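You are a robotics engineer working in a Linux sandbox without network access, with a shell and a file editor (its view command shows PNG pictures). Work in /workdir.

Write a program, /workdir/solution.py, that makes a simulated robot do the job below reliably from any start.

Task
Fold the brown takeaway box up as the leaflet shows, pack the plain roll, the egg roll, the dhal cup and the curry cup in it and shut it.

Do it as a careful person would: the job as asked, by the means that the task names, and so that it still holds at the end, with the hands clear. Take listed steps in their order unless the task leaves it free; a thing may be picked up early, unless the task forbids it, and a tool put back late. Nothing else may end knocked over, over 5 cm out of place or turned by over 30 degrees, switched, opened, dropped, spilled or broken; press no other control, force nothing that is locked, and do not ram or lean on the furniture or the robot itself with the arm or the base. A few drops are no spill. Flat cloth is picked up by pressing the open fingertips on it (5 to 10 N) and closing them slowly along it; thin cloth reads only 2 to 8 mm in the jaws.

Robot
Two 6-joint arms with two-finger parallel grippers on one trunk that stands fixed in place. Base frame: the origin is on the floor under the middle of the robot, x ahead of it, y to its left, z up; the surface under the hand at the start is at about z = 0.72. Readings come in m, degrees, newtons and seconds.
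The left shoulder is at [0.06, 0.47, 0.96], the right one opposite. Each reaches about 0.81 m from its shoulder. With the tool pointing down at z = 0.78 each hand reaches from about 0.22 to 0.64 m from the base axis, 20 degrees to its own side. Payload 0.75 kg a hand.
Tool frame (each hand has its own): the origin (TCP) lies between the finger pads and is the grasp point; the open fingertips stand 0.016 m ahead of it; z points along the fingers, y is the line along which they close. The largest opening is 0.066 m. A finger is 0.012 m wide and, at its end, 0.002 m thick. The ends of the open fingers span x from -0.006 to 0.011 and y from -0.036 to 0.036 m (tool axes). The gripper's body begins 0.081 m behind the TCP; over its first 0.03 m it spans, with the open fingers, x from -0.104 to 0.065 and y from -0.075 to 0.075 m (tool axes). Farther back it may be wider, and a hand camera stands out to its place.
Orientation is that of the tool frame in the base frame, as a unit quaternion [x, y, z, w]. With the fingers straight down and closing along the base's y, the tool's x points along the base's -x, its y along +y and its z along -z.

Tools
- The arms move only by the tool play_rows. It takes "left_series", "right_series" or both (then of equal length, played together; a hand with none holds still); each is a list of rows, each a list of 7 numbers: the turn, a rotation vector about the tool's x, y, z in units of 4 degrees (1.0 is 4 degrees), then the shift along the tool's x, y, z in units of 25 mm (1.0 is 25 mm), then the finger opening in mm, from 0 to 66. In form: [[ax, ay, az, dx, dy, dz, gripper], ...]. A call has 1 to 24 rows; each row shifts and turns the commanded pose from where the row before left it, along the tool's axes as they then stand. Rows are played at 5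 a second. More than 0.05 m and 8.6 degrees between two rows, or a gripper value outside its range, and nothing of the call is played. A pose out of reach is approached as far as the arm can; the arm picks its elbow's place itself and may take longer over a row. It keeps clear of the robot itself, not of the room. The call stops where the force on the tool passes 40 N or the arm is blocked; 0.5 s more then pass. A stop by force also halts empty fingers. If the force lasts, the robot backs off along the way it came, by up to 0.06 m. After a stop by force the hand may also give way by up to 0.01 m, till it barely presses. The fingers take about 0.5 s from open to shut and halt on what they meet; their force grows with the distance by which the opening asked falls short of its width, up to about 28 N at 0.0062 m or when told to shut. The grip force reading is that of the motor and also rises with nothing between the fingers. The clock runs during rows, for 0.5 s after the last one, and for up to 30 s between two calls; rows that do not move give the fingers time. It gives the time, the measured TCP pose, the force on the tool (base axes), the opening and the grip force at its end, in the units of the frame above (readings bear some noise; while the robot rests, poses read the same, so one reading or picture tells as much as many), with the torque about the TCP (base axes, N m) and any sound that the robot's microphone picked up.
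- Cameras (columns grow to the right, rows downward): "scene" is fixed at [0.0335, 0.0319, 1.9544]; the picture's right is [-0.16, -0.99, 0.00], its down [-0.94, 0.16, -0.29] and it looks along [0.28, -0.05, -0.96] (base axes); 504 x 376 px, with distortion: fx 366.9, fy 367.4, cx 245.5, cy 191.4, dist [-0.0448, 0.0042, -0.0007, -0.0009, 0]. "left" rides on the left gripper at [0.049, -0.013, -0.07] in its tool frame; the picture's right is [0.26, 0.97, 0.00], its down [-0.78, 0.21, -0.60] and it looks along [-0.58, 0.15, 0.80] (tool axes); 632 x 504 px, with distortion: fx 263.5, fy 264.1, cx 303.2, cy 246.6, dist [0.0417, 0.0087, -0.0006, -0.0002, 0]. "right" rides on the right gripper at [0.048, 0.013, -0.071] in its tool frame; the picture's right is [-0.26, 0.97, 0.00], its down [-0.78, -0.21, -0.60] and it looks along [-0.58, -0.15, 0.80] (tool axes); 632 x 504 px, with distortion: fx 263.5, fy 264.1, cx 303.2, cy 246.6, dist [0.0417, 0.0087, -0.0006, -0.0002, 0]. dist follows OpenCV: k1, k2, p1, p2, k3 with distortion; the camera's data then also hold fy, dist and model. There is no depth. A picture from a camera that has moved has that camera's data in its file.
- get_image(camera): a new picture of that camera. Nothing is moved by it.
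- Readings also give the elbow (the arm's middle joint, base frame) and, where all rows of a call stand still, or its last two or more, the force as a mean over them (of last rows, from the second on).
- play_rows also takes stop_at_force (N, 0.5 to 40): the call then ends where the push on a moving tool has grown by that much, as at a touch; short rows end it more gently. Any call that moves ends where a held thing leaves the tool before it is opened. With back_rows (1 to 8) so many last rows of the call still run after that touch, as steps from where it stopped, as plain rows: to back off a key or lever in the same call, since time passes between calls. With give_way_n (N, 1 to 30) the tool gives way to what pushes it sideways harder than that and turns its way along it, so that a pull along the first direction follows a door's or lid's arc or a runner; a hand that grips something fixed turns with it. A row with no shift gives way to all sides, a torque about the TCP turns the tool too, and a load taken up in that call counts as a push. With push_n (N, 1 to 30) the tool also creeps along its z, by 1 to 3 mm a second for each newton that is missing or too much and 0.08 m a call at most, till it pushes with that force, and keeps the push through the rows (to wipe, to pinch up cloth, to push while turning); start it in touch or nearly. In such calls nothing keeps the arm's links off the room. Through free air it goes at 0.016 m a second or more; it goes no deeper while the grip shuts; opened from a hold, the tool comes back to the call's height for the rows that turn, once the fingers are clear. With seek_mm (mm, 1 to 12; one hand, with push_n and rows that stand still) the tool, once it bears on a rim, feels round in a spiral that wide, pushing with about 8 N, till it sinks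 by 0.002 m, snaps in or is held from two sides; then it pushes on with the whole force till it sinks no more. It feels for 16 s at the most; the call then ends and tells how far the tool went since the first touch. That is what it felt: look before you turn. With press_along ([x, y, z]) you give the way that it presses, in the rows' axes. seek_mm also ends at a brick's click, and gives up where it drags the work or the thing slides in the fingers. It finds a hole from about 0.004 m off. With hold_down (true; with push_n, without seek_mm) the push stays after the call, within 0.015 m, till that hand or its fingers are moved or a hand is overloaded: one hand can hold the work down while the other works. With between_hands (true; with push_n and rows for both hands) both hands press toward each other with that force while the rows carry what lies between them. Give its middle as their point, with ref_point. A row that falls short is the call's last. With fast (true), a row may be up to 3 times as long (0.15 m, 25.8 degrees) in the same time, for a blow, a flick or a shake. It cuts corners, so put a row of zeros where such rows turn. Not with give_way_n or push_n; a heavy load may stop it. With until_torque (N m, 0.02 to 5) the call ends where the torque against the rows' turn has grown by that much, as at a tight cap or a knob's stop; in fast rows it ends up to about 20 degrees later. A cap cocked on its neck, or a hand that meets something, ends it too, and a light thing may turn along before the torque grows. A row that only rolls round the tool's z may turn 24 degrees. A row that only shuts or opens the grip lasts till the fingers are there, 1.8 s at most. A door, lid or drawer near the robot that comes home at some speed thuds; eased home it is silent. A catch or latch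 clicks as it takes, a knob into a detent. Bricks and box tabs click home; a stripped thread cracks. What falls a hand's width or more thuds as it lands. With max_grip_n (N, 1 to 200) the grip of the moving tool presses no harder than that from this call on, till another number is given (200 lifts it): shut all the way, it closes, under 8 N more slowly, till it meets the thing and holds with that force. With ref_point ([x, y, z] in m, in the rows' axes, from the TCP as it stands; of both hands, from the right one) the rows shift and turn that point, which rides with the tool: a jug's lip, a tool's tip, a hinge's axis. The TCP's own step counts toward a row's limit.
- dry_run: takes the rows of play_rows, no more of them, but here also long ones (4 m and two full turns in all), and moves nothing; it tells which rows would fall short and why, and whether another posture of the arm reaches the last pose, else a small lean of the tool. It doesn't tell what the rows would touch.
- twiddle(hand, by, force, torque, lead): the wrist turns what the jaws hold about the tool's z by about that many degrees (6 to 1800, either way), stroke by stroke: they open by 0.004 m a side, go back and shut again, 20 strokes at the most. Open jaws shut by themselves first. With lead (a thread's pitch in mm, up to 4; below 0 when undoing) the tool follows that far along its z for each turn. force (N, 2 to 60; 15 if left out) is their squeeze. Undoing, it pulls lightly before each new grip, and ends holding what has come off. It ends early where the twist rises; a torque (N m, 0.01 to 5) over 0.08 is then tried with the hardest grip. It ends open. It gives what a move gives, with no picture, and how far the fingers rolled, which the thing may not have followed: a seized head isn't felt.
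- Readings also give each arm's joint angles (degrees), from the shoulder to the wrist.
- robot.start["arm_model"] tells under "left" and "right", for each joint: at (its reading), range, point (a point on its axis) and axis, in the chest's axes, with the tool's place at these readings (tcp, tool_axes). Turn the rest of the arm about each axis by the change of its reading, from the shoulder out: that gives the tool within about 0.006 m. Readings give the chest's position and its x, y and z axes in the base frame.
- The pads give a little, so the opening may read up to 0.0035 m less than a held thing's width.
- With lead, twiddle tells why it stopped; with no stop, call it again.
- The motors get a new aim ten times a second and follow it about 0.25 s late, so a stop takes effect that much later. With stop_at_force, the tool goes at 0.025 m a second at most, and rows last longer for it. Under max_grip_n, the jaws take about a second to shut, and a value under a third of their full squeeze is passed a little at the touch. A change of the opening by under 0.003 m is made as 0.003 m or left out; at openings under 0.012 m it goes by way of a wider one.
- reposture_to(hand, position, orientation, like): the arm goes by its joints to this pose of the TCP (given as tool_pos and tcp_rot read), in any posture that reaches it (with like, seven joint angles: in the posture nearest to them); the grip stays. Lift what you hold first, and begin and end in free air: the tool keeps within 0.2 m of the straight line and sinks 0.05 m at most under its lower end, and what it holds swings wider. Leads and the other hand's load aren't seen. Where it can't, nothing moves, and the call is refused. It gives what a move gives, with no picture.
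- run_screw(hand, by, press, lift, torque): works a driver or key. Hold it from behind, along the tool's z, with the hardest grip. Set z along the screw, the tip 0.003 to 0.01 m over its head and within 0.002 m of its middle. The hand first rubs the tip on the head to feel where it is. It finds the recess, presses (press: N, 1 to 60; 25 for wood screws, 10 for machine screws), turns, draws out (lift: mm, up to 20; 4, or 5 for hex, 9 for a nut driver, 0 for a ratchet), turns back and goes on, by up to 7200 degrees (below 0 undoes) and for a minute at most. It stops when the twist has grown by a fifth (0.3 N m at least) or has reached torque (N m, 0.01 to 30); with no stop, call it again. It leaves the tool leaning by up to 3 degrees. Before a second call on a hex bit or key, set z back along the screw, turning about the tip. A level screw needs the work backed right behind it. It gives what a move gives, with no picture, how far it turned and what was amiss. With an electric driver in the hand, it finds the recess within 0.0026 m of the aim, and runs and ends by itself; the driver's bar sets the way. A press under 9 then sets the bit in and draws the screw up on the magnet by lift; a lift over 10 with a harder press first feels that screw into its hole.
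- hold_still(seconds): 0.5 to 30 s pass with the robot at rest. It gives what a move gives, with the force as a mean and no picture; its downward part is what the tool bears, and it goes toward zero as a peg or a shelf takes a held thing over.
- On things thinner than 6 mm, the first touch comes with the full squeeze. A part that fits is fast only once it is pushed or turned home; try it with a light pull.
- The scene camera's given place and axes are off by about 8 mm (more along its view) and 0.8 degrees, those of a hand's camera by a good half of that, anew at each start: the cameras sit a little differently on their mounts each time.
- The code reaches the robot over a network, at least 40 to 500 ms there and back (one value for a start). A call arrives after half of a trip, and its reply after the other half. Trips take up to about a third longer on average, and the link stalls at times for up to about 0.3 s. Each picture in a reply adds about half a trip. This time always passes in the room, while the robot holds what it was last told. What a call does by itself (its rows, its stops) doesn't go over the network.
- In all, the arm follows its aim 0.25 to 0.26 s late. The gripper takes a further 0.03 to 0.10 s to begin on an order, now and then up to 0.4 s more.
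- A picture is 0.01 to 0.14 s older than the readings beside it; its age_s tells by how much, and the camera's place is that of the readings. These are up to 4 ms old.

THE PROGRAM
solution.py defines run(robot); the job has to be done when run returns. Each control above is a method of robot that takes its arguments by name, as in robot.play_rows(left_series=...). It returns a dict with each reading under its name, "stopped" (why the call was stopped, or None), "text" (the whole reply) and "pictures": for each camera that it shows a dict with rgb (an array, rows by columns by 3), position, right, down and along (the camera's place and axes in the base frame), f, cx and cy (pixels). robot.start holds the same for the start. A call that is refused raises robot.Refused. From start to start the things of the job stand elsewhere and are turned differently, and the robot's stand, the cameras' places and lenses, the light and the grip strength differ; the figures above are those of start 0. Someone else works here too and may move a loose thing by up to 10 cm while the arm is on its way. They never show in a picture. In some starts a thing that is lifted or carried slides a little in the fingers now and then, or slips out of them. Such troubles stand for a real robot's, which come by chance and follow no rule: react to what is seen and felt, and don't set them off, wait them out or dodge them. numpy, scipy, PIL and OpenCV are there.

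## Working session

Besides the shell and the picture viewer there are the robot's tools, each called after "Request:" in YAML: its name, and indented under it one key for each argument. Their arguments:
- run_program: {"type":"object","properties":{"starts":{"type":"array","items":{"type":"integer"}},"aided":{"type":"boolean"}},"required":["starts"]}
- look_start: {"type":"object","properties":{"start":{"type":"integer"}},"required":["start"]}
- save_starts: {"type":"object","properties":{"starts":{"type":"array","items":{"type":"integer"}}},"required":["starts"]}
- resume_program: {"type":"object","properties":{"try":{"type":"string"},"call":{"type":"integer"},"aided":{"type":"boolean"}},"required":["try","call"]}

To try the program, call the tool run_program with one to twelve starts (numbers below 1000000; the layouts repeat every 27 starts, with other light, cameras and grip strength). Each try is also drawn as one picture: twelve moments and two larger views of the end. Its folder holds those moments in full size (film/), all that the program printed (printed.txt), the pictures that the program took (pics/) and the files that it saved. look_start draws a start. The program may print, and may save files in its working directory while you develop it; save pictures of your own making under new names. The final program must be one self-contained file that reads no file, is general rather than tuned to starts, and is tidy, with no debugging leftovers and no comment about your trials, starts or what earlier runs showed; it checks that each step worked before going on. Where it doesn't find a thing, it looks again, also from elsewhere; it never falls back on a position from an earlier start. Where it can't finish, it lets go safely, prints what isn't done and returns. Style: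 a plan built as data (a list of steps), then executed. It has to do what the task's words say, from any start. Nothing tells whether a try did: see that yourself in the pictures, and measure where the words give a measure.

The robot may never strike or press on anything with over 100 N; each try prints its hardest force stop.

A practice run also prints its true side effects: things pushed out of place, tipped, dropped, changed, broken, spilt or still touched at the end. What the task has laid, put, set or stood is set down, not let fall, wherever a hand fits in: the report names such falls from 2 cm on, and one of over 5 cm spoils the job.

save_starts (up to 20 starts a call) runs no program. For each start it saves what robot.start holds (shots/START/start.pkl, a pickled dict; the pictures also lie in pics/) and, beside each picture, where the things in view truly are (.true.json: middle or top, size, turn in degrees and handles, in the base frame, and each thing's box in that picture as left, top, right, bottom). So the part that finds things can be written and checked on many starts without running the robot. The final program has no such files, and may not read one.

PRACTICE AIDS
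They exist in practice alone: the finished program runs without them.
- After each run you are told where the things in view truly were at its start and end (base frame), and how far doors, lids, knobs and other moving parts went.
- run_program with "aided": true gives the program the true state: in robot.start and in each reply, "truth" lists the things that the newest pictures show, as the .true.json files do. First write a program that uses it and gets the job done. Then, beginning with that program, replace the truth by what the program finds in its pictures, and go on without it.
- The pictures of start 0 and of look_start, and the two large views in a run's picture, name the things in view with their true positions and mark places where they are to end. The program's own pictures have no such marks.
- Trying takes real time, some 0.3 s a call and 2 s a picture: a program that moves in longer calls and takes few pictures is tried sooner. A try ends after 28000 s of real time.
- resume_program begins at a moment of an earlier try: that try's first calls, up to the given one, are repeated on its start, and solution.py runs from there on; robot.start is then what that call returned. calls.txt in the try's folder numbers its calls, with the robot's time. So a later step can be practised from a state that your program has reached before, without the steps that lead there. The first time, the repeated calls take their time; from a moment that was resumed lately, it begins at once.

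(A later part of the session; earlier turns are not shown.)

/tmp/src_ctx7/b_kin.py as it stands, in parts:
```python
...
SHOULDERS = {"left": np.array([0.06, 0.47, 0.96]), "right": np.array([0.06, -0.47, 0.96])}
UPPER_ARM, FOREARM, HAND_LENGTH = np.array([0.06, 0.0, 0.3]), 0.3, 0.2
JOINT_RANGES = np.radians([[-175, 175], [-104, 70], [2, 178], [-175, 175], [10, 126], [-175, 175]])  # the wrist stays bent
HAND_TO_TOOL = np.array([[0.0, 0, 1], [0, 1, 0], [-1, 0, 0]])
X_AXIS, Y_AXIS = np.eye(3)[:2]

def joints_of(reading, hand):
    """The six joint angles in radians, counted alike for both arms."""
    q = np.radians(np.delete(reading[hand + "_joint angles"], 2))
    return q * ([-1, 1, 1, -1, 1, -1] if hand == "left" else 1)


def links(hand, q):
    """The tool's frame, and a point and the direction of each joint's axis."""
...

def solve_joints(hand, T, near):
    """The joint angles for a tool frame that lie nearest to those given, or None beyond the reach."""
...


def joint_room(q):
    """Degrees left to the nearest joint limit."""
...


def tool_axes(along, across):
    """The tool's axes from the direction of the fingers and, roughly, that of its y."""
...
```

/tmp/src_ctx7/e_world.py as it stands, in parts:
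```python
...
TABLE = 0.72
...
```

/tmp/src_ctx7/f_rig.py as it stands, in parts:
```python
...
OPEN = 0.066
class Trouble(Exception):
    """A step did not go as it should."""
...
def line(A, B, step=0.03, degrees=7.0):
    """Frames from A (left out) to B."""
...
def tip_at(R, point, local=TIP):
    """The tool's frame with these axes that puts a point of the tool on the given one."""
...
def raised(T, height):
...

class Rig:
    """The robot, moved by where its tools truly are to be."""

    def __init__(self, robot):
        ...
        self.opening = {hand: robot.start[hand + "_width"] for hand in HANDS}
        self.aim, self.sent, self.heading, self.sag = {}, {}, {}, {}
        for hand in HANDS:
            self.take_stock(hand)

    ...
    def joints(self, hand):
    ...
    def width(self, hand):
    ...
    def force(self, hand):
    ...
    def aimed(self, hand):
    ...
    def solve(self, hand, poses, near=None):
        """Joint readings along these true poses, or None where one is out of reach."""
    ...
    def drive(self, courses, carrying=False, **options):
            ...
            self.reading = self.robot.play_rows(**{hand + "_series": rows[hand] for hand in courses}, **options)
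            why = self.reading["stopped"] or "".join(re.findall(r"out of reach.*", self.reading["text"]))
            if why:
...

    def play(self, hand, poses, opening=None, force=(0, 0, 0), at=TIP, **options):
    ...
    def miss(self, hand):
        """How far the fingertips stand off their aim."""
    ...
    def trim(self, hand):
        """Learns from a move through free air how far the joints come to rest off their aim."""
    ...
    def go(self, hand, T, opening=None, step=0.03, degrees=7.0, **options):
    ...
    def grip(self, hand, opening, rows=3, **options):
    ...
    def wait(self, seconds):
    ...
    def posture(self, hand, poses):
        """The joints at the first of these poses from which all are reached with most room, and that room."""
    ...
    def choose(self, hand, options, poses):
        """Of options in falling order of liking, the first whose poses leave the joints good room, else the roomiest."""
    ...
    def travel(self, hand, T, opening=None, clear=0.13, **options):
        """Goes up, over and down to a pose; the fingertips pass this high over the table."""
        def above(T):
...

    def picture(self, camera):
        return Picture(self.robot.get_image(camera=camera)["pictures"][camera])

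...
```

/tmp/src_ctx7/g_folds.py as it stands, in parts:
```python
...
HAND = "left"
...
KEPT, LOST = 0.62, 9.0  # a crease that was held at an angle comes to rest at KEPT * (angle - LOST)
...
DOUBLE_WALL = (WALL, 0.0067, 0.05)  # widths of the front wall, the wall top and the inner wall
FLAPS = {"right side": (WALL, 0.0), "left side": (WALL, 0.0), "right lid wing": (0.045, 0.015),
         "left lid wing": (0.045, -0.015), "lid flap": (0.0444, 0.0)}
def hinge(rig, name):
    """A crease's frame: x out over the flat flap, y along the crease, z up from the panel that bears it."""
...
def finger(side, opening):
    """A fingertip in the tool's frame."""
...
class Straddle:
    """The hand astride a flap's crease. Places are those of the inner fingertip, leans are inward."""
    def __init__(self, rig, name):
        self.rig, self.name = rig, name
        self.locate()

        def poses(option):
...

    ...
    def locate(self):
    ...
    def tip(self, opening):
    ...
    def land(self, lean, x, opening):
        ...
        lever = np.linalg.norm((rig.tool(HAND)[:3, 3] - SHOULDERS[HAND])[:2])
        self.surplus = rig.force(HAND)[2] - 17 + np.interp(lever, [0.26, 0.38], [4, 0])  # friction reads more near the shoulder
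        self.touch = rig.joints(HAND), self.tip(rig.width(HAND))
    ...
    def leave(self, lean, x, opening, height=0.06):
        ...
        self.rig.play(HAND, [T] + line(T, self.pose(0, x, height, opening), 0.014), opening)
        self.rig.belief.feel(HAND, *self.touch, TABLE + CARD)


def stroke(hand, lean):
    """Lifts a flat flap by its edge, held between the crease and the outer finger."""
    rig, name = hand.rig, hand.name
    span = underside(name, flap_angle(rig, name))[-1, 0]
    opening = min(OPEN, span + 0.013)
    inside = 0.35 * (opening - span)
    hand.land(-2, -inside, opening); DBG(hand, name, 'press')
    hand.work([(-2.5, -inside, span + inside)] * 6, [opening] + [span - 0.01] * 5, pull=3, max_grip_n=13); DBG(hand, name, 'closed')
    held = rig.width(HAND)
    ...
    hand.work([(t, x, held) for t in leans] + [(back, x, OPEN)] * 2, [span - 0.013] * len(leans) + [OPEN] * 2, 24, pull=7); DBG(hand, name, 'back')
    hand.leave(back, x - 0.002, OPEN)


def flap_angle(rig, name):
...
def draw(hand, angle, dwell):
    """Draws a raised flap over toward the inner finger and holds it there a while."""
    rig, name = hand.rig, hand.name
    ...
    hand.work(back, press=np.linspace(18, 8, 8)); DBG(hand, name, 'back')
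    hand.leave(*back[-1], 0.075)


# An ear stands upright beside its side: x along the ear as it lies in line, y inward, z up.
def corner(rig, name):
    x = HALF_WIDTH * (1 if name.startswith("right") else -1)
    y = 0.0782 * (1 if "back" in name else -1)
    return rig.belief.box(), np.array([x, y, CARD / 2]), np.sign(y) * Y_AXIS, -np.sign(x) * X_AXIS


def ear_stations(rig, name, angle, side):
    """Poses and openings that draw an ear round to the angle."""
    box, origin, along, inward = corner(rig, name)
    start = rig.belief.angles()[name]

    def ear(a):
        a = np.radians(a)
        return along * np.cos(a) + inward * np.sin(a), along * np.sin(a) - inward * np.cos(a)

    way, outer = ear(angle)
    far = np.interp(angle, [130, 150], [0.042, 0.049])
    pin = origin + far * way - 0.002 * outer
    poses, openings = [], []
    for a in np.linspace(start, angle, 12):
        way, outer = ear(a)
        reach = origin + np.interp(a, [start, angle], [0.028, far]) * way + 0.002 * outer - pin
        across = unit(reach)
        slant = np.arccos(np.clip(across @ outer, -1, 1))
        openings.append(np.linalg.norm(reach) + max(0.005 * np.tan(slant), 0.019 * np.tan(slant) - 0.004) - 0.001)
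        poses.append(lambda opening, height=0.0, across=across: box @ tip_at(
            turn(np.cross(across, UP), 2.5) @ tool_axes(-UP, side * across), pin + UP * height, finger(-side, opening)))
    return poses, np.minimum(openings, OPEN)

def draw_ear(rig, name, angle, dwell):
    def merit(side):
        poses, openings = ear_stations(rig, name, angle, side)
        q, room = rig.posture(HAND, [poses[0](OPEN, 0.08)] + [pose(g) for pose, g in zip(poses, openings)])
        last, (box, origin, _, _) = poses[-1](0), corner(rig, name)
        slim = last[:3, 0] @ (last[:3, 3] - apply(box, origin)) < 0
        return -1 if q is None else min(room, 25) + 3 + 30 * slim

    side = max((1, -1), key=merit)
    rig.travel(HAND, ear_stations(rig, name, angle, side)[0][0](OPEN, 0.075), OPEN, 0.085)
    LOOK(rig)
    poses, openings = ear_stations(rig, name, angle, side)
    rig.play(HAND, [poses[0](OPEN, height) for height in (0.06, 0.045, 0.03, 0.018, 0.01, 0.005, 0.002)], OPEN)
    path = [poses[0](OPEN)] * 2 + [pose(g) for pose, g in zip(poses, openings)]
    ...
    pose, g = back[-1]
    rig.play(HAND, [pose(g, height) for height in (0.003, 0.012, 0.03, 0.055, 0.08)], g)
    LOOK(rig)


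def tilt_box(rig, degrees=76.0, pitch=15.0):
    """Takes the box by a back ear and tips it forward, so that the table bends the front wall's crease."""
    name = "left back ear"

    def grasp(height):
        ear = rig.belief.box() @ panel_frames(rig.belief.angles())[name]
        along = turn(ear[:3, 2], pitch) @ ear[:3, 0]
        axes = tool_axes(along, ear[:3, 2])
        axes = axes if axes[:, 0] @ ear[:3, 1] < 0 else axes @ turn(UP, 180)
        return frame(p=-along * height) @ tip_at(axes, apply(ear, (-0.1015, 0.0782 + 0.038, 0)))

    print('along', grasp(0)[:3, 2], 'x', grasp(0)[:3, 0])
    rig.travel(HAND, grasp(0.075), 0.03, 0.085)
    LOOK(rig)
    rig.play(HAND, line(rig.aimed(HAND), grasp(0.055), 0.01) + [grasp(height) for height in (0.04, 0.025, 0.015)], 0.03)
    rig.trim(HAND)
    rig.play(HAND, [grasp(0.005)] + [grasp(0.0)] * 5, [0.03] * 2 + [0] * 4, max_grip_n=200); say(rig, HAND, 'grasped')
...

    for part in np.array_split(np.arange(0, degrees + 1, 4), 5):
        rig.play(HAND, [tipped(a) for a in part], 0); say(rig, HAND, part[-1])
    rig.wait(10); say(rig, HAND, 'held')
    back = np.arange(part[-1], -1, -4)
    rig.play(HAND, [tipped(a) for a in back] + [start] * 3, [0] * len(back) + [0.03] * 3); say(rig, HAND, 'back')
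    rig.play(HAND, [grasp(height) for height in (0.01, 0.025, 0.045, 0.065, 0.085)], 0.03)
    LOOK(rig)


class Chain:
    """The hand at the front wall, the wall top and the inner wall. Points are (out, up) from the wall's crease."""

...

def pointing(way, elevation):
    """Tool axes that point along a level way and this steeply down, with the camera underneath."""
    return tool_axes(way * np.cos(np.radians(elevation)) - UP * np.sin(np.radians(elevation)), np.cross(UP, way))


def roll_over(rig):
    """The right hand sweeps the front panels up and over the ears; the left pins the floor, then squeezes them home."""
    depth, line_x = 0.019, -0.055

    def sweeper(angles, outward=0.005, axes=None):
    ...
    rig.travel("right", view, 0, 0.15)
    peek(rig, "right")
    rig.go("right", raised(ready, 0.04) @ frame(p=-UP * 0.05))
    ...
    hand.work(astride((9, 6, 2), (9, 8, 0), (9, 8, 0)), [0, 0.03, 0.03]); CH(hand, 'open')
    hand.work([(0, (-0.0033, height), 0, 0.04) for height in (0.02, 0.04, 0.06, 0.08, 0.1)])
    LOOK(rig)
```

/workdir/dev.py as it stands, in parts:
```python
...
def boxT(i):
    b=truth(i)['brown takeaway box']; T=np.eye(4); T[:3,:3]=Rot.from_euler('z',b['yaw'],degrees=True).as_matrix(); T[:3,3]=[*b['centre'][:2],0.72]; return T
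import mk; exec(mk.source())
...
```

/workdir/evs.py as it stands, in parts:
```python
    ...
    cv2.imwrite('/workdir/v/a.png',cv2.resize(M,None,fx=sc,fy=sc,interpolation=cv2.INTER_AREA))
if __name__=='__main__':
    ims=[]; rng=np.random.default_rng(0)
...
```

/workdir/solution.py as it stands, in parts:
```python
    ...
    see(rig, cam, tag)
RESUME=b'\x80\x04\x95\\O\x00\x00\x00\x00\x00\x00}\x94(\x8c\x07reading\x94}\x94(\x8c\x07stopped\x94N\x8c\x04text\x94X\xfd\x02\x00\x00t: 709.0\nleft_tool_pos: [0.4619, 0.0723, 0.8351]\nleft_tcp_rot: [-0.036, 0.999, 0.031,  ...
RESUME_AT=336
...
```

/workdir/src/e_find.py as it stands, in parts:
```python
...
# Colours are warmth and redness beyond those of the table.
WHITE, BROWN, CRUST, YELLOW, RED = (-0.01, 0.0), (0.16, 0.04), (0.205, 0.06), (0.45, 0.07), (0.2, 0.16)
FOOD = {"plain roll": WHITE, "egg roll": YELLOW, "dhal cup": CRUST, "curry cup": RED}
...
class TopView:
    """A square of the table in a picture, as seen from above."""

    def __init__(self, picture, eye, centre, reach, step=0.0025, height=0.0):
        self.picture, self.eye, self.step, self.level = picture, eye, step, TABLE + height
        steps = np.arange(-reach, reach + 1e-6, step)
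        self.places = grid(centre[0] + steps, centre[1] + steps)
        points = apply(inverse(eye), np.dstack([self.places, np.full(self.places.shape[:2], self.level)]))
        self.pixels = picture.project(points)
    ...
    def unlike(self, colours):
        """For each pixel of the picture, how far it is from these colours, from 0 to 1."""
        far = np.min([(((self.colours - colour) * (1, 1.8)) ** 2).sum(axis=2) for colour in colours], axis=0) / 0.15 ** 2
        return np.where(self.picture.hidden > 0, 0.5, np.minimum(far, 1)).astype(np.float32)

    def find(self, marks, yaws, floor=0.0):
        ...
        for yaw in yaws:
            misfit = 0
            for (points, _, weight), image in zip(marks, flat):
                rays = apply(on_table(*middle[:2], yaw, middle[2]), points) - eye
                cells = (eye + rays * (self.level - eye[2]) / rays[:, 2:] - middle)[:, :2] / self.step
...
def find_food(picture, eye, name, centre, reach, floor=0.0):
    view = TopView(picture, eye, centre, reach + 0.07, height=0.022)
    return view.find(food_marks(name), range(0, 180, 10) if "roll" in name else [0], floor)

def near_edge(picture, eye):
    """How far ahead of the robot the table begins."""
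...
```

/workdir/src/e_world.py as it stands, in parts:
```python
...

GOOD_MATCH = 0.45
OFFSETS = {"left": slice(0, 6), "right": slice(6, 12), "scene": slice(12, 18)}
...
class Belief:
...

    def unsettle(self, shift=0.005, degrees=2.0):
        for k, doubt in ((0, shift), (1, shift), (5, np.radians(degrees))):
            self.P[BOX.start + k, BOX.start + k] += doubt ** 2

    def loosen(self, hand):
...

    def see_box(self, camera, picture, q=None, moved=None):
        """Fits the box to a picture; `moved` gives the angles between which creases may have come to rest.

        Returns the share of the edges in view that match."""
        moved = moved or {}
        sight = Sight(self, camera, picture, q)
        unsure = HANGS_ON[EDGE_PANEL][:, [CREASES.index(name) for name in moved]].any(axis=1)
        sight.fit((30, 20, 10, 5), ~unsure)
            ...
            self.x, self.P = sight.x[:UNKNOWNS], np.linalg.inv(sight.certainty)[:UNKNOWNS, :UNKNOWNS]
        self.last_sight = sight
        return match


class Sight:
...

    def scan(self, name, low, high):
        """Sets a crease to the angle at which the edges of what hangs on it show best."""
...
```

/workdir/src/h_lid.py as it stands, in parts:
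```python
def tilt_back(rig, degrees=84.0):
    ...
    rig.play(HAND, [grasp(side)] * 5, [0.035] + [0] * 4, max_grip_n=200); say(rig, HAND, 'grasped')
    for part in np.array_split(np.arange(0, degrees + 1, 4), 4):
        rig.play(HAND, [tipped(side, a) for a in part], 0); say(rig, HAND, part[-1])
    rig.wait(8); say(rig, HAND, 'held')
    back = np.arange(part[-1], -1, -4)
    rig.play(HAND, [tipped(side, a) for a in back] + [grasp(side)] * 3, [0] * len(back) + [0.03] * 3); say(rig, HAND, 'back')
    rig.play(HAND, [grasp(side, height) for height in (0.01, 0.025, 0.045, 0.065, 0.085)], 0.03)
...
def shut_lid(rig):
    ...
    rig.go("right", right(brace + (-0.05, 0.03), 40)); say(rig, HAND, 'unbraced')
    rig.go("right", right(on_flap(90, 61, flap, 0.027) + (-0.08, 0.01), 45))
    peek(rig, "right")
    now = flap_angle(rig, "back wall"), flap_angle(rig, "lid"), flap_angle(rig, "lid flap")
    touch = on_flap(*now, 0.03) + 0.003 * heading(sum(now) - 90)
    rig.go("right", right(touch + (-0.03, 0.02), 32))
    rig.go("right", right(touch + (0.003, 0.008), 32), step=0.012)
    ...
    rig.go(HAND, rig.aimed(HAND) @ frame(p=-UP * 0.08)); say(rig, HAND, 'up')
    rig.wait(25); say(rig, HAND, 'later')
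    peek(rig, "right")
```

```bash
cd /workdir && python3 - <<'E'
import re
def sub(path, pairs):
    s=open(path).read()
    for a,b in pairs:
        assert a in s,(path,a)
        s=s.replace(a,b)
    open(path,'w').write(s)
# strip hooks
for f in ('src/g_folds.py','src/h_lid.py'):
    s=open(f).read()
    s=re.sub(r"; (DBG|say|CH|CR)\(.*\)$","",s,flags=re.M)
    s=re.sub(r"^ *(say|print)\(.*\)\n","",s,flags=re.M)
    s=s.replace('LOOK(rig)','rig.look(HAND)').replace('peek(rig, "right")','rig.look("right")')
    open(f,'w').write(s)
sub('src/b_kin.py',[("[2, 178]","[20, 178]"),("# the wrist stays bent","# elbow and wrist stay bent")])
sub('src/e_world.py',[("GOOD_MATCH = 0.45","GOOD_MATCH = 0.55"),
('''    def unsettle(self, shift=0.005, degrees=2.0):
        for k, doubt in ((0, shift), (1, shift), (5, np.radians(degrees))):
            self.P[BOX.start + k, BOX.start + k] += doubt ** 2
''','''    def unsettle(self, shift=0.008, degrees=2.5):
        """The box has been handled: it may have moved, and its bent creases with it."""
        doubts = np.r_[shift, shift, 0, 0, 0, np.radians(degrees), np.where(np.abs(self.x[FOLDS]) > 0.15, 0.05, 0.005)]
        self.P[BOX.start:, BOX.start:] += np.diag(doubts ** 2)
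'''),
('''    def see_box(self, camera, picture, q=None, moved=None):
        """Fits the box to a picture; `moved` gives the angles between which creases may have come to rest.

        Returns the share of the edges in view that match."""
        moved = moved or {}
        sight = Sight(self, camera, picture, q)
''','''    def see_box(self, camera, picture, q, moved, reach=0.0):
        """Fits the box to a picture, after seeking it that far around, and tells whether it fits.

        `moved` gives for creases the angles between which they may have come to rest."""
        sight = Sight(self, camera, picture, q)
        if reach:
            sight.seek(reach)
'''),
('''        self.last_sight = sight
        return match
''','''        return match > GOOD_MATCH
'''),
('''    def scan(self, name, low, high):''','''    def seek(self, reach):
        """Sets the box where the picture's colours put it."""
        box, eye = self.belief.box(), self.belief.eye(self.camera, self.picture, self.q)
        marks = box_marks(self.belief.angles(), apply(inverse(box), eye[:3, 3]))
        spread = 180 if self.camera == "scene" else 30
        found, _ = TopView(self.picture, eye, box[:2, 3], reach, 0.005, margin=0.35).find(marks, yaw_of(box) + np.arange(-spread, spread, 5), CARD / 2)
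        self.x[BOX.start + np.array([0, 1, 5])] = *found[:2, 3], np.radians(yaw_of(found))

    def scan(self, name, low, high):'''),
])
sub('src/e_find.py',[
('''    """A square of the table in a picture, as seen from above."""

    def __init__(self, picture, eye, centre, reach, step=0.0025, height=0.0):
        self.picture, self.eye, self.step, self.level = picture, eye, step, TABLE + height
        steps = np.arange(-reach, reach + 1e-6, step)
        self.places = grid(centre[0] + steps, centre[1] + steps)
''','''    """A square of the table in a picture, as seen from above, with a margin around it."""

    def __init__(self, picture, eye, centre, reach, step=0.0025, height=0.0, margin=0.0):
        self.picture, self.eye, self.step, self.level = picture, eye, step, TABLE + height
        steps = np.arange(-reach - margin, reach + margin + 1e-6, step)
        self.places = grid(centre[0] + steps, centre[1] + steps)
        self.beyond = np.abs(grid(steps, steps)).max(axis=2) > reach
'''),
("            misfit = 0\n","            misfit = 1.0 * self.beyond\n"),
("TopView(picture, eye, centre, reach + 0.07, height=0.022)","TopView(picture, eye, centre, reach, height=0.022, margin=0.07)"),
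('''        far = np.min([(((self.colours - colour) * (1, 1.8)) ** 2).sum(axis=2) for colour in colours], axis=0) / 0.15 ** 2
''','''        far = np.min([(((self.colours - colour) / (max(0.15, colour[0] / 2), 0.085)) ** 2).sum(axis=2) for colour in colours], axis=0)
'''),
("(0.45, 0.07), (0.2, 0.16)","(0.45, 0.07), (0.19, 0.15)"),
])
s=open('src/f_rig.py').read()
a=s.index("    def picture(self, camera):")
s=s[:a]+'''    def park(self, hand):
        """Takes a hand to its own side, out of the scene camera's way."""
        place = tip_at(pointing(X_AXIS, 90), (0.33, np.sign(SHOULDERS[hand][1]) * 0.58, TABLE + 0.26))
        if np.linalg.norm(gap(self.aimed(hand), place)[:3]) > 0.06:
            self.travel(hand, place, OPEN, 0.24)

    def view(self, hand, target, options):
        """Turns a hand's camera on a point; the options are level ways to look, elevations of the tool and distances."""
        def pose(option):
            way, elevation, distance = option
            return tip_at(pointing(unit(way), elevation), target, self.belief.mounts[hand][:3, 3] + distance * unit([-0.36, 0, 0.93]))

        self.travel(hand, pose(self.choose(hand, options, lambda option: [pose(option)])), OPEN, 0.16)

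    def picture(self, camera):
        picture = Picture(self.robot.get_image(camera=camera)["pictures"][camera])
        if camera in self.belief.mounts:
            picture.hide(finger_mask(picture, self.belief.mounts[camera], self.width(camera)))
        return picture

    def posture_for(self, camera):
        return None if camera == "scene" else self.joints(camera)

    def eye(self, camera, picture):
        return self.belief.eye(camera, picture, self.posture_for(camera))

    def look(self, camera, moved=None, picture=None, reach=0.0):
        """Fits the box to a picture; `moved` gives the angles at which creases that were just worked should rest."""
        spans = {name: (-4, min(angle + 35, 125)) for name, angle in (moved or {}).items()}
        for name in spans:
            self.belief.expect(name, moved[name], 20)
        picture, q = picture or self.picture(camera), self.posture_for(camera)
        if not (self.belief.see_box(camera, picture, q, spans, reach) or self.belief.see_box(camera, picture, q, spans, 0.04)):
            raise Trouble("the box does not show as it should")

    def review(self, moved=None, camera="left"):
        """Looks at the box after handling it."""
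        self.belief.unsettle()
        self.look(camera, moved)
'''
s=s.replace('''        self.aim, self.sent, self.heading, self.sag = {}, {}, {}, {}
''','''        self.aim, self.sent, self.heading, self.sag = {}, {}, {}, {}
        self.food, self.edge, self.clicks = {}, 0.0, 0
''').replace('''            why = self.reading["stopped"]''','''            self.clicks += self.reading["text"].count("click")
            why = self.reading["stopped"]''').replace('''class Rig:''','''def pointing(way, elevation):
    """Tool axes that point along a level way and this steeply down, with the camera underneath."""
    return tool_axes(way * np.cos(np.radians(elevation)) - UP * np.sin(np.radians(elevation)), np.cross(UP, way))


class Rig:''')
open('src/f_rig.py','w').write(s)

s=open('src/g_folds.py').read()
a=s.index("def pointing("); b=s.index("def roll_over")
s=s[:a]+s[b:]
open('src/g_folds.py','w').write(s)
sub('src/g_folds.py',[
('''        self.rig, self.name = rig, name
        self.locate()
''','''        self.rig, self.name, self.stops = rig, name, 0
        self.locate()
'''),
('''self.surplus = rig.force(HAND)[2] - 17 + np''','''self.surplus = rig.force(HAND)[2] - 17 + 3 * self.stops + np'''),
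('''        self.rig.belief.feel(HAND, *self.touch, TABLE + CARD)
''','''        self.rig.belief.feel(HAND, *self.touch, TABLE + CARD)

    def escape(self):
        """After a stop: rights the hand where it stands, opens it and lifts it off."""
        rig, self.stops = self.rig, self.stops + 1
        opening = rig.width(HAND)
        x, _, height = apply(inverse(self.G) @ rig.tool(HAND), self.tip(opening))
        rig.go(HAND, self.pose(10, x, height, opening), min(opening + 0.006, OPEN))
        rig.play(HAND, [self.pose(10, x, height, g) for g in np.linspace(opening, OPEN, 4)], np.linspace(opening, OPEN, 4))
        rig.go(HAND, self.pose(0, x, 0.07, OPEN), step=0.014)
'''),
('''    hand.leave(back, x - 0.002, OPEN)
''','''    hand.leave(back, x - 0.002, OPEN)
    return max(flap_angle(rig, name) + lean / 4, lean / 2)
'''),
('''    """Lifts a flat flap by its edge, held between the crease and the outer finger."""''','''    """Lifts a flat flap by its edge, held between the crease and the outer finger. Returns where it should rest."""'''),
('''    """Draws a raised flap over toward the inner finger and holds it there a while."""''','''    """Draws a raised flap over toward the inner finger and holds it there a while. Returns where it should rest."""'''),
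('''    hand.leave(*back[-1], 0.075)
''','''    hand.leave(*back[-1], 0.075)
    return KEPT * (angle - LOST)


def fold_flap(rig, name, goal):
    """Works a side, a lid wing or the lid flap until it rests at the goal's angle."""
    if flap_angle(rig, name) > goal - 4:
        return
    hand, primed, held = Straddle(rig, name), False, 0.0
    rig.travel(HAND, hand.pose(0, -0.008, 0.075, OPEN), OPEN, 0.11)
    rig.look(HAND)
    for _ in range(12):
        angle = flap_angle(rig, name)
        if angle > goal - 4:
            return
        hand.locate()
        try:
            if angle < 13 and not primed:
                rest, primed = stroke(hand, 13), True
            elif angle < 36:
                rest, primed = stroke(hand, 55 if angle < 15 else 45), False
            elif angle < 55:
                rest = draw(hand, min(118, goal / KEPT + LOST + 2), 4)
            else:
                held = min(held + (goal - angle) / KEPT, 165) if held else goal / KEPT + LOST - 3
                rest = draw(hand, held, 6)
        except Stopped:
            hand.escape()
            rest = angle + 20
        rig.review({name: rest})
    raise Trouble(f"the {name} does not stay up")
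'''),
('''def ear_stations(rig, name, angle, side):''','''def ear_stations(rig, name, angle, side, lean):'''),
("turn(np.cross(across, UP), 2.5)","turn(np.cross(across, UP), lean)"),
('''    def merit(side):
        poses, openings = ear_stations(rig, name, angle, side)
''','''    def merit(style):
        poses, openings = ear_stations(rig, name, angle, *style)
'''),
("return -1 if q is None else min(room, 25) + 3 + 30 * slim","return -100 if q is None else 3 * min(room, 12) + min(room, 25) + 30 * slim - 2 * abs(style[1] - 2.5)"),
('''    side = max((1, -1), key=merit)
    rig.travel(HAND, ear_stations(rig, name, angle, side)[0][0](OPEN, 0.075), OPEN, 0.085)
    rig.look(HAND)
    poses, openings = ear_stations(rig, name, angle, side)
''','''    side, lean = max([(side, lean) for side in (1, -1) for lean in (2.5, 6, 10)], key=merit)
    rig.travel(HAND, ear_stations(rig, name, angle, side, lean)[0][0](OPEN, 0.075), OPEN, 0.085)
    rig.look(HAND)
    poses, openings = ear_stations(rig, name, angle, side, lean)
'''),
('''    rig.play(HAND, [pose(g, height) for height in (0.003, 0.012, 0.03, 0.055, 0.08)], g)
    rig.look(HAND)
''','''    rig.play(HAND, [pose(g, height) for height in (0.003, 0.012, 0.03, 0.055, 0.08)], g)
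    wall = PANELS[name][0]
    rig.belief.expect(wall, flap_angle(rig, wall), 10)
    rig.review({wall: flap_angle(rig, wall), name: KEPT * (angle - LOST) - 8})


def fold_ear(rig, name):
    """Works an ear until it rests across the floor."""
    held = 149
    for _ in range(7):
        angle = flap_angle(rig, name)
        if angle > (81 if "front" in name else 78):
            return
        if angle < 58:
            draw_ear(rig, name, min(132, angle + 88), 6 if angle > 20 else 2)
        else:
            held = min(held + 4, 160)
            draw_ear(rig, name, held, 8)
    raise Trouble(f"the {name} does not stay in")
'''),
('''    for part in np.array_split(np.arange(0, degrees + 1, 4), 5):
        rig.play(HAND, [tipped(a) for a in part], 0)
    rig.wait(10)
    back = np.arange(part[-1], -1, -4)
''','''    rig.play(HAND, [tipped(a) for a in np.arange(0, degrees + 1, 4)], 0)
    rig.wait(10)
    back = np.arange(degrees, -1, -4)
'''),
('''(0.01, 0.025, 0.045, 0.065, 0.085)], 0.03)
    rig.look(HAND)
''','''(0.01, 0.025, 0.045, 0.065, 0.085)], 0.03)
    rig.review({"left side": 84, "front wall": 38})
    if flap_angle(rig, "front wall") < 28:
        raise Trouble("the front wall does not stay up")
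'''),
('''    hand.work([(0, (-0.0033, height), 0, 0.04) for height in (0.02, 0.04, 0.06, 0.08, 0.1)])
    rig.look(HAND)
''','''    hand.work([(0, (-0.0033, height), 0, 0.04) for height in (0.02, 0.04, 0.06, 0.08, 0.1)])
    if rig.clicks == clicks:
        raise Trouble("the tabs did not click")
    for name, angle in LOCKED.items():
        rig.belief.expect(name, angle, 1.5)
    rig.review()
    rig.park("right")
'''),
('''    depth, line_x = 0.019, -0.055
''','''    depth, line_x, clicks = 0.019, -0.055, rig.clicks
'''),
('''FLAPS = {''','''LOCKED = {"front wall": 90, "wall top": 80, "inner wall": 100, "right side": 89, "left side": 89,
          "right front ear": 92, "left front ear": 92}
FLAPS = {'''),
])
sub('src/h_lid.py',[
('''    for part in np.array_split(np.arange(0, degrees + 1, 4), 4):
        rig.play(HAND, [tipped(side, a) for a in part], 0)
    rig.wait(8)
    back = np.arange(part[-1], -1, -4)
''','''    rig.play(HAND, [tipped(side, a) for a in np.arange(0, degrees + 1, 4)], 0)
    rig.wait(8)
    back = np.arange(degrees, -1, -4)
'''),
('''(0.01, 0.025, 0.045, 0.065, 0.085)], 0.03)
    rig.look(HAND)
''','''(0.01, 0.025, 0.045, 0.065, 0.085)], 0.03)
    rig.view(HAND, rig.belief.box()[:3, 3], [(turn(UP, slant) @ X_AXIS, 90, 0.3) for slant in (0, -20, 20)])
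    rig.review({"back wall": 33})
    if flap_angle(rig, "back wall") < 20:
        raise Trouble("the back wall does not stay up")
'''),
('''    rig.wait(25)
    rig.look("right")
''','''    rig.park(HAND)
    rig.view("right", rig.belief.box()[:3, 3], [(turn(UP, slant) @ Y_AXIS, elevation, 0.25) for elevation in (70, 60, 50) for slant in (-30, 0)])
    for name, angle in {"back wall": 88, "lid flap": 85, "right lid wing": 90, "left lid wing": 90}.items():
        rig.belief.expect(name, angle, 3)
    rig.review({"lid": 93}, "right")
    rig.park("right")
    if flap_angle(rig, "lid") + flap_angle(rig, "back wall") < 174:
        raise Trouble("the lid does not stay down")
'''),
('''    now = flap_angle(rig, "back wall")''','''    now = flap_angle(rig, "back wall")'''),
('''(-0.08, 0.01), 45))
    rig.look("right")
''','''(-0.08, 0.01), 45))
    for name, angle, doubt in (("back wall", 90, 2), ("lid", 61, 5), ("lid flap", flap, 4)):
        rig.belief.expect(name, angle, doubt)
    rig.review(camera="right")
'''),
])
E
cat > src/i_pack.py <<'E'


# ---------------------------------------------------------------- moving the box

def locked(rig):
    return flap_angle(rig, "inner wall") > 85


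def food_rim(name, T):
    """Points round a thing's outline."""
    size = (ROLL if "roll" in name else CUP) / 2
    a = np.radians(np.arange(0, 360, 15))
    ring = np.c_[np.cos(a), np.sin(a), 0 * a]
    return apply(T, (np.clip(1.3 * ring, -1, 1) if "roll" in name else ring) * size)


def in_box(rig, point):
    x, y, _ = apply(inverse(rig.belief.box()), point)
    return abs(x) < HALF_WIDTH and abs(y) < HALF_DEPTH


def good_place(rig, wanted):
    """Where both arms reach the box well: square, safely on the table, and as far right as the food lets it."""
    x = max(0.415, rig.edge + 0.115)
    front = 0.135 if flap_angle(rig, "front wall") > 28 else 0.21
    rims = [food_rim(name, T) for name, T in rig.food.items() if not in_box(rig, T[:3, 3])]
    return on_table(x, max([wanted] + [py + front for rim in rims for px, py, _ in rim if abs(px - x) < 0.11]), 0, TABLE + CARD / 2)


def bring_box(rig, wanted=0.21):
    """Slides the box to a good place by one of its upright walls."""
    target = good_place(rig, wanted)
    off = gap(target, rig.belief.box())
    walls = ["front wall"] if locked(rig) else [name for name in ("left side", "right side") if flap_angle(rig, name) > 60]
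    if not walls or (abs(off[0]) < 0.016 and -0.025 < off[1] < 0.016 and abs(np.degrees(off[5])) < 6):
        return

    def grasp(box, name, side, pitch, height=0.0):
        wall = inverse(rig.belief.box()) @ hinge(rig, name) @ frame(turn(Y_AXIS, 90 - flap_angle(rig, name)))
        middle = (-0.0033 * locked(rig), 0, 0.032 + height)
        return box @ wall @ tip_at(turn(X_AXIS, pitch) @ tool_axes(-UP, side * X_AXIS), middle)

    options = [(name, side, pitch) for pitch in (0, 15, -15) for name in walls for side in (1, -1)]
    hold = rig.choose(HAND, options, lambda hold: [grasp(box, *hold, height) for box in (rig.belief.box(), target) for height in (0.05, 0)])
    rig.travel(HAND, grasp(rig.belief.box(), *hold, 0.05), 0.04, 0.18 if flap_angle(rig, "back wall") > 20 else 0.11)
    rig.look(HAND)
    box = rig.belief.box()
    rig.play(HAND, [grasp(box, *hold, height) for height in (0.04, 0.025, 0.012, 0.004, 0)], 0.03)
    rig.trim(HAND)
    rig.play(HAND, [grasp(box, *hold)] * 4, 0, max_grip_n=200)
    if not 0.001 < rig.width(HAND) < 0.014:
        raise Trouble("the wall is not in the fingers")
    rig.play(HAND, [grasp(T, *hold) for T in line(box, target, 0.012, 3.0)] + [grasp(target, *hold)] * 2, 0)
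    rig.belief.place_box(on_table(*target[:2, 3], yaw_of(target)), 0.005, 2)
    rig.play(HAND, [grasp(target, *hold, height) for height in (0, 0, 0, 0.012, 0.03, 0.055)], [0.012, 0.02, 0.02, 0.025, 0.04, OPEN])
    rig.review()


# ---------------------------------------------------------------- packing

PLACES = {"plain roll": (0.052, 0.002), "egg roll": (-0.052, 0.002), "dhal cup": (0.0, -0.025), "curry cup": (0.0, 0.035)}
GENTLE_GRIP, HOVER, FOUND = 4.0, 0.068, 0.34


def width_of(name):
    return (ROLL if "roll" in name else CUP)[0]


def holding(name, spin, pitch, lean):
    """The tool's frame in that of a thing that it holds."""
    height, depth = (0.0135, 0.005) if "roll" in name else (0.025, 0.012)
    return tip_at(turn(UP, spin) @ turn(Y_AXIS, lean) @ pointing(Y_AXIS, 90 - pitch), (0, 0, height), TIP - UP * depth)


def clearance(rig, name, points):
    """How far points stand from the other food and from the box's walls."""
    gaps = [0.05]
    for other, T in rig.food.items():
        if other != name:
            x, y, z = np.abs(apply(inverse(T), points)).T
            aside = np.hypot(x, np.maximum(y - 0.042, 0)) - 0.021 if "roll" in other else np.hypot(x, y) - CUP[0] / 2
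            gaps += list(np.maximum(aside, z - CUP[2]))
    x, y, z = np.abs(apply(inverse(rig.belief.box()), points)).T
    return min(gaps + list(np.maximum(np.abs(np.maximum(x - HALF_WIDTH, y - HALF_DEPTH + 0.003)) - 0.003, z - WALL)))


def finger_room(rig, name, T):
    """The clearance of the fingers round a thing, with the tool at this pose."""
    fingers = [TIP + (x * (0.005 + 0.2 * up), side * (width_of(name) / 2 + 0.005 + 0.42 * up), -up)
               for x in (-1, 1) for side in (-1, 1) for up in (0, 0.015, 0.04)]
    return clearance(rig, name, apply(T, fingers))


def holds(rig, name, steepest):
    """The ways to take a thing where it lies, leaning by no more than that; the upright and roomy ones first."""
    def cost(way):
        return abs(way[1]) + 2 * abs(way[2]) - 5000 * min(finger_room(rig, name, rig.food[name] @ holding(name, *way)), 0.005)

    spins = (0, 180) if "roll" in name else range(0, 360, 15)
    ways = [(spin, pitch, lean) for spin in spins for pitch in (0, 8, -8, 15, -15, 22, 29, 36) if pitch <= steepest
            for lean in ((0, 5, -5, 9, -9) if "roll" in name else (0,))]
    return sorted(ways, key=cost)


def reaches(rig, hand, *poses):
    return rig.posture(hand, [raised(T, height) for T in poses for height in (0, HOVER)])[1] > 8


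def into_box(rig, name):
    """The left hand's way to take a thing and the thing's frame in the box, or None where it can't."""
    for way in holds(rig, name, 15):
        T = holding(name, *way)
        if reaches(rig, HAND, rig.food[name] @ T):
            for spin in (0, 180) if "roll" in name else (120, 60, -120, -60):
                place = on_table(*PLACES[name], spin - way[0], CARD / 2)
                if reaches(rig, HAND, rig.food[name] @ T, rig.belief.box() @ place @ T):
                    return way, place
    return None


def into_reach(rig, name):
    """A hand, its way to take a thing, and a free place from which the left hand can then take it."""
    here, box = rig.food[name], rig.belief.box()
    places = [on_table(x, y, yaw, TABLE) for x in np.arange(rig.edge + 0.04, 0.56, 0.02)
              for y in np.arange(-0.1, box[1, 3] - HALF_DEPTH - 0.02, 0.02) for yaw in range(0, 360, 30)
              if np.linalg.norm((x, y) - SHOULDERS[HAND][:2]) < 0.585]
    places = [T for T in places if food_rim(name, T)[:, 0].min() > rig.edge + 0.015 and clearance(rig, name, food_rim(name, T)) > 0.012]
    places.sort(key=lambda T: np.linalg.norm(gap(here, T) * (1, 1, 0, 0, 0, 0.03)))
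    for way in holds(rig, name, 36):
        hold = holding(name, *way)
        for hand in HANDS:
            if reaches(rig, hand, here @ hold):
                for T in places:
                    if reaches(rig, hand, T @ hold) and finger_room(rig, name, T @ hold) > 0.004 and reaches(rig, hand, here @ hold, T @ hold):
                        return hand, way, T
    raise Trouble(f"no hand reaches the {name}")


def see_food(rig, camera, picture, name, centre, reach):
    """Notes where a picture shows a thing, and tells whether it does."""
    T, misfit = find_food(picture, rig.eye(camera, picture), name, centre, reach)
    if in_box(rig, T[:3, 3]):
        T, misfit = find_food(picture, rig.eye(camera, picture), name, T[:2, 3], 0.01, CARD)
    if misfit > FOUND + 0.12 * in_box(rig, T[:3, 3]):
        return False
    if name in rig.food and ("cup" in name or T[:3, 0] @ rig.food[name][:3, 0] < 0):
        T = T @ frame(turn(UP, yaw_of(rig.food[name]) - yaw_of(T) if "cup" in name else 180))
    rig.food[name] = T
    return True


def seek_food(rig, names):
    """Looks for things from overhead, then through the hands' cameras. Returns those that are still missing."""
    for camera, place in (("scene", None), ("right", (0.45, -0.08)), (HAND, (0.45, 0.08)), (HAND, rig.belief.box()[:2, 3])):
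        if camera == "scene":
            for hand in HANDS:
                rig.park(hand)
        else:
            way = np.r_[place - SHOULDERS[camera][:2], 0]
            rig.view(camera, np.r_[place, TABLE], [(way, elevation, 0.34) for elevation in (95, 85, 75, 65)])
        picture = rig.picture(camera)
        names = [name for name in names if not see_food(rig, camera, picture, name, (0.48, 0.1), 0.32)]
        if camera == "right":
            rig.park(camera)
        if not names:
            break
    for name in names:
        rig.food.pop(name, None)
    return names


def pick_up(rig, hand, name, way):
    """Takes a thing and lifts it clear of the box's walls."""
    hold, expected = holding(name, *way), rig.food[name]
    rig.travel(hand, raised(expected @ hold, HOVER), OPEN, 0.12)
    if not see_food(rig, hand, rig.picture(hand), name, expected[:2, 3], 0.05):
        raise Trouble(f"the {name} is not where it was")
    off = gap(expected, rig.food[name])
    if np.linalg.norm(off[:3]) > 0.025 or abs(np.degrees(off[5])) > 15:
        raise Trouble(f"the {name} has moved")
    T, opening = rig.food[name] @ hold, min(width_of(name) + (0.01 if in_box(rig, expected[:3, 3]) else 0.016), OPEN)
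    rig.play(hand, [raised(T, height) for height in (0.055, 0.042, 0.032, 0.026)], opening)
    rig.trim(hand)
    rig.play(hand, [raised(T, height) for height in (0.018, 0.01, 0.004, 0)], opening)
    rig.grip(hand, 0, 8, max_grip_n=GENTLE_GRIP)
    if not -0.01 < rig.width(hand) - width_of(name) < 0.005:
        raise Trouble(f"the {name} is not in the fingers")
    rig.play(hand, [raised(T, height) for height in (0.004, 0.012, 0.025, 0.04, 0.055, HOVER)], carrying=True)


def put_down(rig, hand, name, way, place):
    """Lowers a held thing from above its place and lets go of it."""
    T, opening = place @ holding(name, *way), width_of(name) + 0.007
    rig.play(hand, [raised(T, height) for height in (HOVER, 0.055, 0.042, 0.034)], carrying=True)
    rig.trim(hand)
    rig.play(hand, [raised(T, height) for height in (0.027, 0.02, 0.013, 0.007, 0.003, 0, -0.001)], carrying=True)
    rig.food[name] = place
    rig.play(hand, [raised(T, height) for height in (0, 0, 0, 0.004, 0.012, 0.025, 0.045, HOVER, HOVER)], [opening] * 7 + [OPEN] * 2)
    if not see_food(rig, hand, rig.picture(hand), name, place[:2, 3], 0.03):
        raise Trouble(f"the {name} is not where it was put")


def packed(rig, name):
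    off = gap(rig.belief.box() @ on_table(*PLACES[name], 0), rig.food[name])
    return abs(off[0]) < 0.009 and abs(off[1]) < 0.012 and ("cup" in name or abs(np.sin(off[5])) < 0.15)


def pack(rig, name):
    """Puts a thing in its place in the box, by way of a place on the table where the left hand does not reach it."""
    if name not in rig.food and seek_food(rig, [name]):
        raise Trouble(f"the {name} is nowhere to be seen")
    for _ in range(4):
        if packed(rig, name):
            return
        plan = into_box(rig, name)
        if plan is None:
            hand, way, place = into_reach(rig, name)
            rig.park(HANDS[hand == HAND])
            pick_up(rig, hand, name, way)
            rig.travel(hand, raised(place @ holding(name, *way), HOVER), clear=HOVER, carrying=True)
            put_down(rig, hand, name, way, place)
            rig.park("right")
        else:
            way, place = plan
            pick_up(rig, HAND, name, way)
            rig.travel(HAND, raised(rig.belief.box() @ place @ holding(name, *way), HOVER), clear=HOVER, carrying=True)
            rig.look(HAND)
            put_down(rig, HAND, name, way, rig.belief.box() @ place)
    if not packed(rig, name):
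        raise Trouble(f"the {name} does not lie in its place")
E
cat > src/j_plan.py <<'E'


# ---------------------------------------------------------------- the job

def find_mounts(rig):
    """Finds where each hand's camera truly sits, from the open fingers in its picture."""
    for hand in HANDS:
        rig.park(hand)
        picture = rig.picture(hand)
        nominal = inverse(links(hand, rig.joints(hand))[0]) @ picture.pose
        first = Picture(rig.robot.start["pictures"][hand])
        fits = [find_mount(picture, nominal, rig.width(hand)), find_mount(first, nominal, rig.robot.start[hand + "_width"])]
        rig.belief.mounts[hand] = min(fits, key=lambda fit: fit[1])[0]


def find_box(rig):
    """Seeks the box all over the table from overhead, and else through the left hand's camera."""
    for hand in HANDS:
        rig.park(hand)
    picture = rig.picture("scene")
    rig.edge = near_edge(picture, rig.eye("scene", picture))
    rig.belief.unsettle(0.1, 30)
    try:
        rig.look("scene", picture=picture, reach=0.3)
    except Trouble:
        rig.view(HAND, rig.belief.box()[:3, 3], [(X_AXIS, elevation, 0.4) for elevation in (95, 80, 65)])
        rig.look(HAND, reach=0.25)


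def survey(rig):
    """Finds the box and the food, and learns from several sides of the box how far each arm's readings are off."""
    find_mounts(rig)
    rig.belief.place_box(on_table(0.45, 0.25, 0), 0.1, 30)
    find_box(rig)
    seek_food(rig, FOOD)
    for hand, y, views in (("right", -0.12, ((60, 85, 0.34), (100, 70, 0.3), (75, 60, 0.24))),
                           (HAND, 0.03, ((0, 90, 0.36), (-90, 90, 0.28), (80, 100, 0.28), (0, 65, 0.26)))):
        for bearing, elevation, distance in views:
            rig.view(hand, apply(rig.belief.box(), (0, y, 0)),
                     [(turn(UP, bearing) @ X_AXIS, elevation - less, distance + less / 400) for less in range(0, 41, 10)])
            rig.look(hand, reach=0.05)
        rig.park("right")


def fold_first_side(rig):
    """Raises the side that lies handier, so that the box can be moved by it."""
    if max(flap_angle(rig, name) for name in ("right side", "left side")) < 60:
        fold_flap(rig, "right side" if rig.belief.box()[0, 3] < 0.43 else "left side", 86)


def recover(rig):
    """Lets go, lifts the hands clear and finds the things anew."""
    let_go(rig)
    find_box(rig)
    seek_food(rig, FOOD)


def let_go(rig):
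    for hand in HANDS:
        opening = min(rig.width(hand) + 0.012, OPEN)
        rig.grip(hand, opening, max_grip_n=200)
        away = rig.aimed(hand) @ frame(p=-UP * 0.06)
        if apply(rig.aimed(hand), TIP)[2] < TABLE + 0.2 and rig.solve(hand, [away]):
            rig.go(hand, away, step=0.012)


PLAN = [
    ("look over the table", survey),
    ("fold a side up", fold_first_side),
    ("set the blank square", bring_box),
    ("fold the right side up", fold_flap, "right side", 86),
    ("fold the left side up", fold_flap, "left side", 86),
    ("set the blank square", bring_box),
    ("fold the right front ear in", fold_ear, "right front ear"),
    ("fold the left front ear in", fold_ear, "left front ear"),
    ("fold the right back ear in", fold_ear, "right back ear"),
    ("fold the left back ear in", fold_ear, "left back ear"),
    ("fold the front wall up", tilt_box),
    ("bring the box near the right arm", bring_box),
    ("fold the wall top and the inner wall over", roll_over),
    ("fold the right lid wing up", fold_flap, "right lid wing", 94),
    ("fold the left lid wing up", fold_flap, "left lid wing", 94),
    ("set the box square", bring_box),
    ("fold the lid flap up", fold_flap, "lid flap", 56),
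    ("set the box square", bring_box),
    ("fold the back wall up", tilt_back),
    ("look for the food", seek_food, FOOD),
    *[(f"pack the {name}", pack, name) for name in FOOD],
    ("bring the box near the right arm", bring_box, 0.16),
    ("shut the lid", shut_lid),
]


def run(robot):
    rig = Rig(robot)
    for index, (title, action, *arguments) in enumerate(PLAN):
        for attempt in range(4):
            try:
                if attempt:
                    recover(rig)
                action(rig, *arguments)
                break
            except (Trouble, robot.Refused) as trouble:
                print(f"{title}: {trouble}")
        else:
            let_go(rig)
            print("Not done:", "; ".join(step[0] for step in PLAN[index:]))
            return
    print("The box is folded, packed and shut.")
E
cat > devrig.py <<'E'


# ================================================================ development wrapper
import pickle, builtins, copy, traceback, sys as _sys, time as _time
def print(*a, **k):
    with open('out.txt', 'a') as f: builtins.print(*a, file=f, **k)
np.set_printoptions(precision=4, suppress=True, linewidth=200)
BOXN = 'brown takeaway box'
def short(n): return ''.join(w[0] for w in n.split()).upper() if n != 'lid' else 'lid'
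def ints(v, s=1): return ','.join('%d' % round(x * s) for x in v)
class Spy:
    """Logs every call; keeps the newest truth of each thing."""
    def __init__(s, robot):
        s.r = robot; s.start = robot.start; s.Refused = robot.Refused; s.log = []; s.truth = {}; s.fresh = set(); s.rig = None; s.step = 0; s.shown = {}; s.pending = None; s.take(robot.start)
    def take(s, r):
        s.fresh = set()
        for t in r.get('truth') or []: s.truth[t['name']] = t; s.fresh.add(t['name'])
    def flush(s):
        if s.log and s.log[-1]['kind'] != 'old' and 'state' not in s.log[-1]: s.log[-1]['state'] = s.state()
        if s.pending:
            e, s.pending, rig = s.pending, None, s.rig; out = ''
            Bi = inverse(rig.belief.box())
            for h in HANDS:
                if h + '_series' in e['kw']:
                    out += f" {h[0]} {ints(apply(Bi @ rig.tool(h), TIP), 1000)} e{ints(Bi[:3, :3] @ rig.miss(h), 1000)} F{ints(Bi[:3, :3] @ rig.force(h))} w{1000 * rig.width(h):.1f}/{rig.reading[h + '_gripper_force']:.0f}"
            if e['kind'] != 'pic': print(f"#{len(s.log)} {e['tag']}{out} |{s.tstate()}", *e['extra'])
    def __getattr__(s, name):
        def call(**kw):
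            s.flush()
            f = _sys._getframe(1); tags = []
            while f.f_code.co_name not in ('stepper', 'run', 'test', '<module>'):
                if not (isinstance(f.f_locals.get('self'), Rig) and f.f_code.co_name not in ('travel', 'park')): tags.append(f.f_code.co_name)
                last = f; f = f.f_back
            r = getattr(s.r, name)(**kw); s.take(r)
            e = dict(kind=name, kw=kw, r={k: v for k, v in r.items() if k != 'pictures'}, tag='<'.join(tags[:2]), step=s.step, extra=[])
            if name == 'get_image':
                c = kw['camera']; e.update(kind='pic', cam=c, pic=r['pictures'][c], q=None if c == 'scene' else s.rig.joints(c), before=copy.deepcopy(vars(s.rig.belief)), fits=[])
            else:
                e['extra'] = ['>> ' + l[:110] for l in r['text'].split('\n') if not l.startswith(('left_', 'right_', 'chest', 't:', 'stop', 'left joints', 'right joints'))] + (['>> ' + r['stopped'][:110]] if r['stopped'] else [])
            s.log.append(e); s.pending = e; return r
        return call
    def state(s):
        d = {k: v for k, v in vars(s.rig).items() if k not in ('robot', 'belief')}
        d['reading'] = {k: v for k, v in d['reading'].items() if k not in ('pictures', 'truth', 'arm_model')}
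        return pickle.dumps((d, vars(s.rig.belief), s.truth))
    def ang(s, n): return s.truth.get(BOXN + ' ' + n, {}).get('now', np.nan)
    def tstate(s):
        out = ''
        for k, t in sorted(s.truth.items()):
            v = np.array([t['now']]) if 'now' in t and k.startswith(BOXN) else np.r_[np.array(t['centre']) * 1000, t['yaw'], t['tilt']] if k == BOXN or k in FOOD else None
            if v is not None and np.abs(v - s.shown.get(k, 0)).max() > 1.9:
                s.shown[k] = v; out += f" {short(k[19:]) if 'now' in t else 'box' if k == BOXN else short(k)}={ints(v if len(v) == 1 or v[4] else v[:4] if k in FOOD else v[[0, 1, 3]])}"
        return out
_see_box, _fit, _see_food, _run = Belief.see_box, Sight.fit, see_food, run
def _fit2(self, *a):
    SPY.match = m = _fit(self, *a); SPY.sight = self; return m
def _see_box2(w, camera, picture, q, moved, reach=0.0):
    before = copy.deepcopy(vars(w)); ok = _see_box(w, camera, picture, q, moved, reach); t = SPY.truth.get(BOXN); x = SPY.sight.x; A = w.angles(x); B = w.box(x)
    SPY.log[-1].get('fits', []).append((before, moved, reach))
    print(f"#{len(SPY.log)} LOOK {camera[0]} m{SPY.match:.2f}{'' if ok else ' BAD'} at {ints(B[:2, 3], 1000)},{yaw_of(B):.0f}", *([f"err {ints(B[:2, 3] - t['centre'][:2], 1000)},{yaw_of(B) - t['yaw']:.1f}"] if t else []),
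          *[f'{short(k)}={v:.0f}({SPY.ang(k):.0f})' for k, v in A.items() if k in moved or (abs(v - SPY.ang(k)) > 3.5 and BOXN + ' ' + k in SPY.fresh)])
    return ok
_find_food = find_food
def find_food(picture, eye, name, *a):
    T, m = _find_food(picture, eye, name, *a); t = SPY.truth.get(name)
    print(f"#{len(SPY.log)} FOOD {name} m{m:.2f} at {ints(T[:2, 3], 1000)},{yaw_of(T):.0f}", *([f"err {ints(T[:2, 3] - t['centre'][:2], 1000)},{((yaw_of(T) - t['yaw'] + 90) % 180 - 90) * ('roll' in name):.0f}"] if t else []))
    return T, m
Belief.see_box, Sight.fit = _see_box2, _fit2
_Rig = Rig
class Rig(_Rig):
    def __init__(self, spy):
        if 'RESUME' in globals():
            d, b, truth = pickle.loads(RESUME); spy.truth = {**truth, **spy.truth}
            vars(self).update(d); self.robot = spy; self.belief = Belief(); vars(self.belief).update(b); spy.log = [dict(kind='old')] * RESUME_AT
        else: _Rig.__init__(self, spy)
        spy.rig = self
class Enough(Exception): pass
def run(robot):
    global SPY, PLAN
    SPY = Spy(robot); t0 = _time.time(); count = {}
    def wrap(k, title, action):
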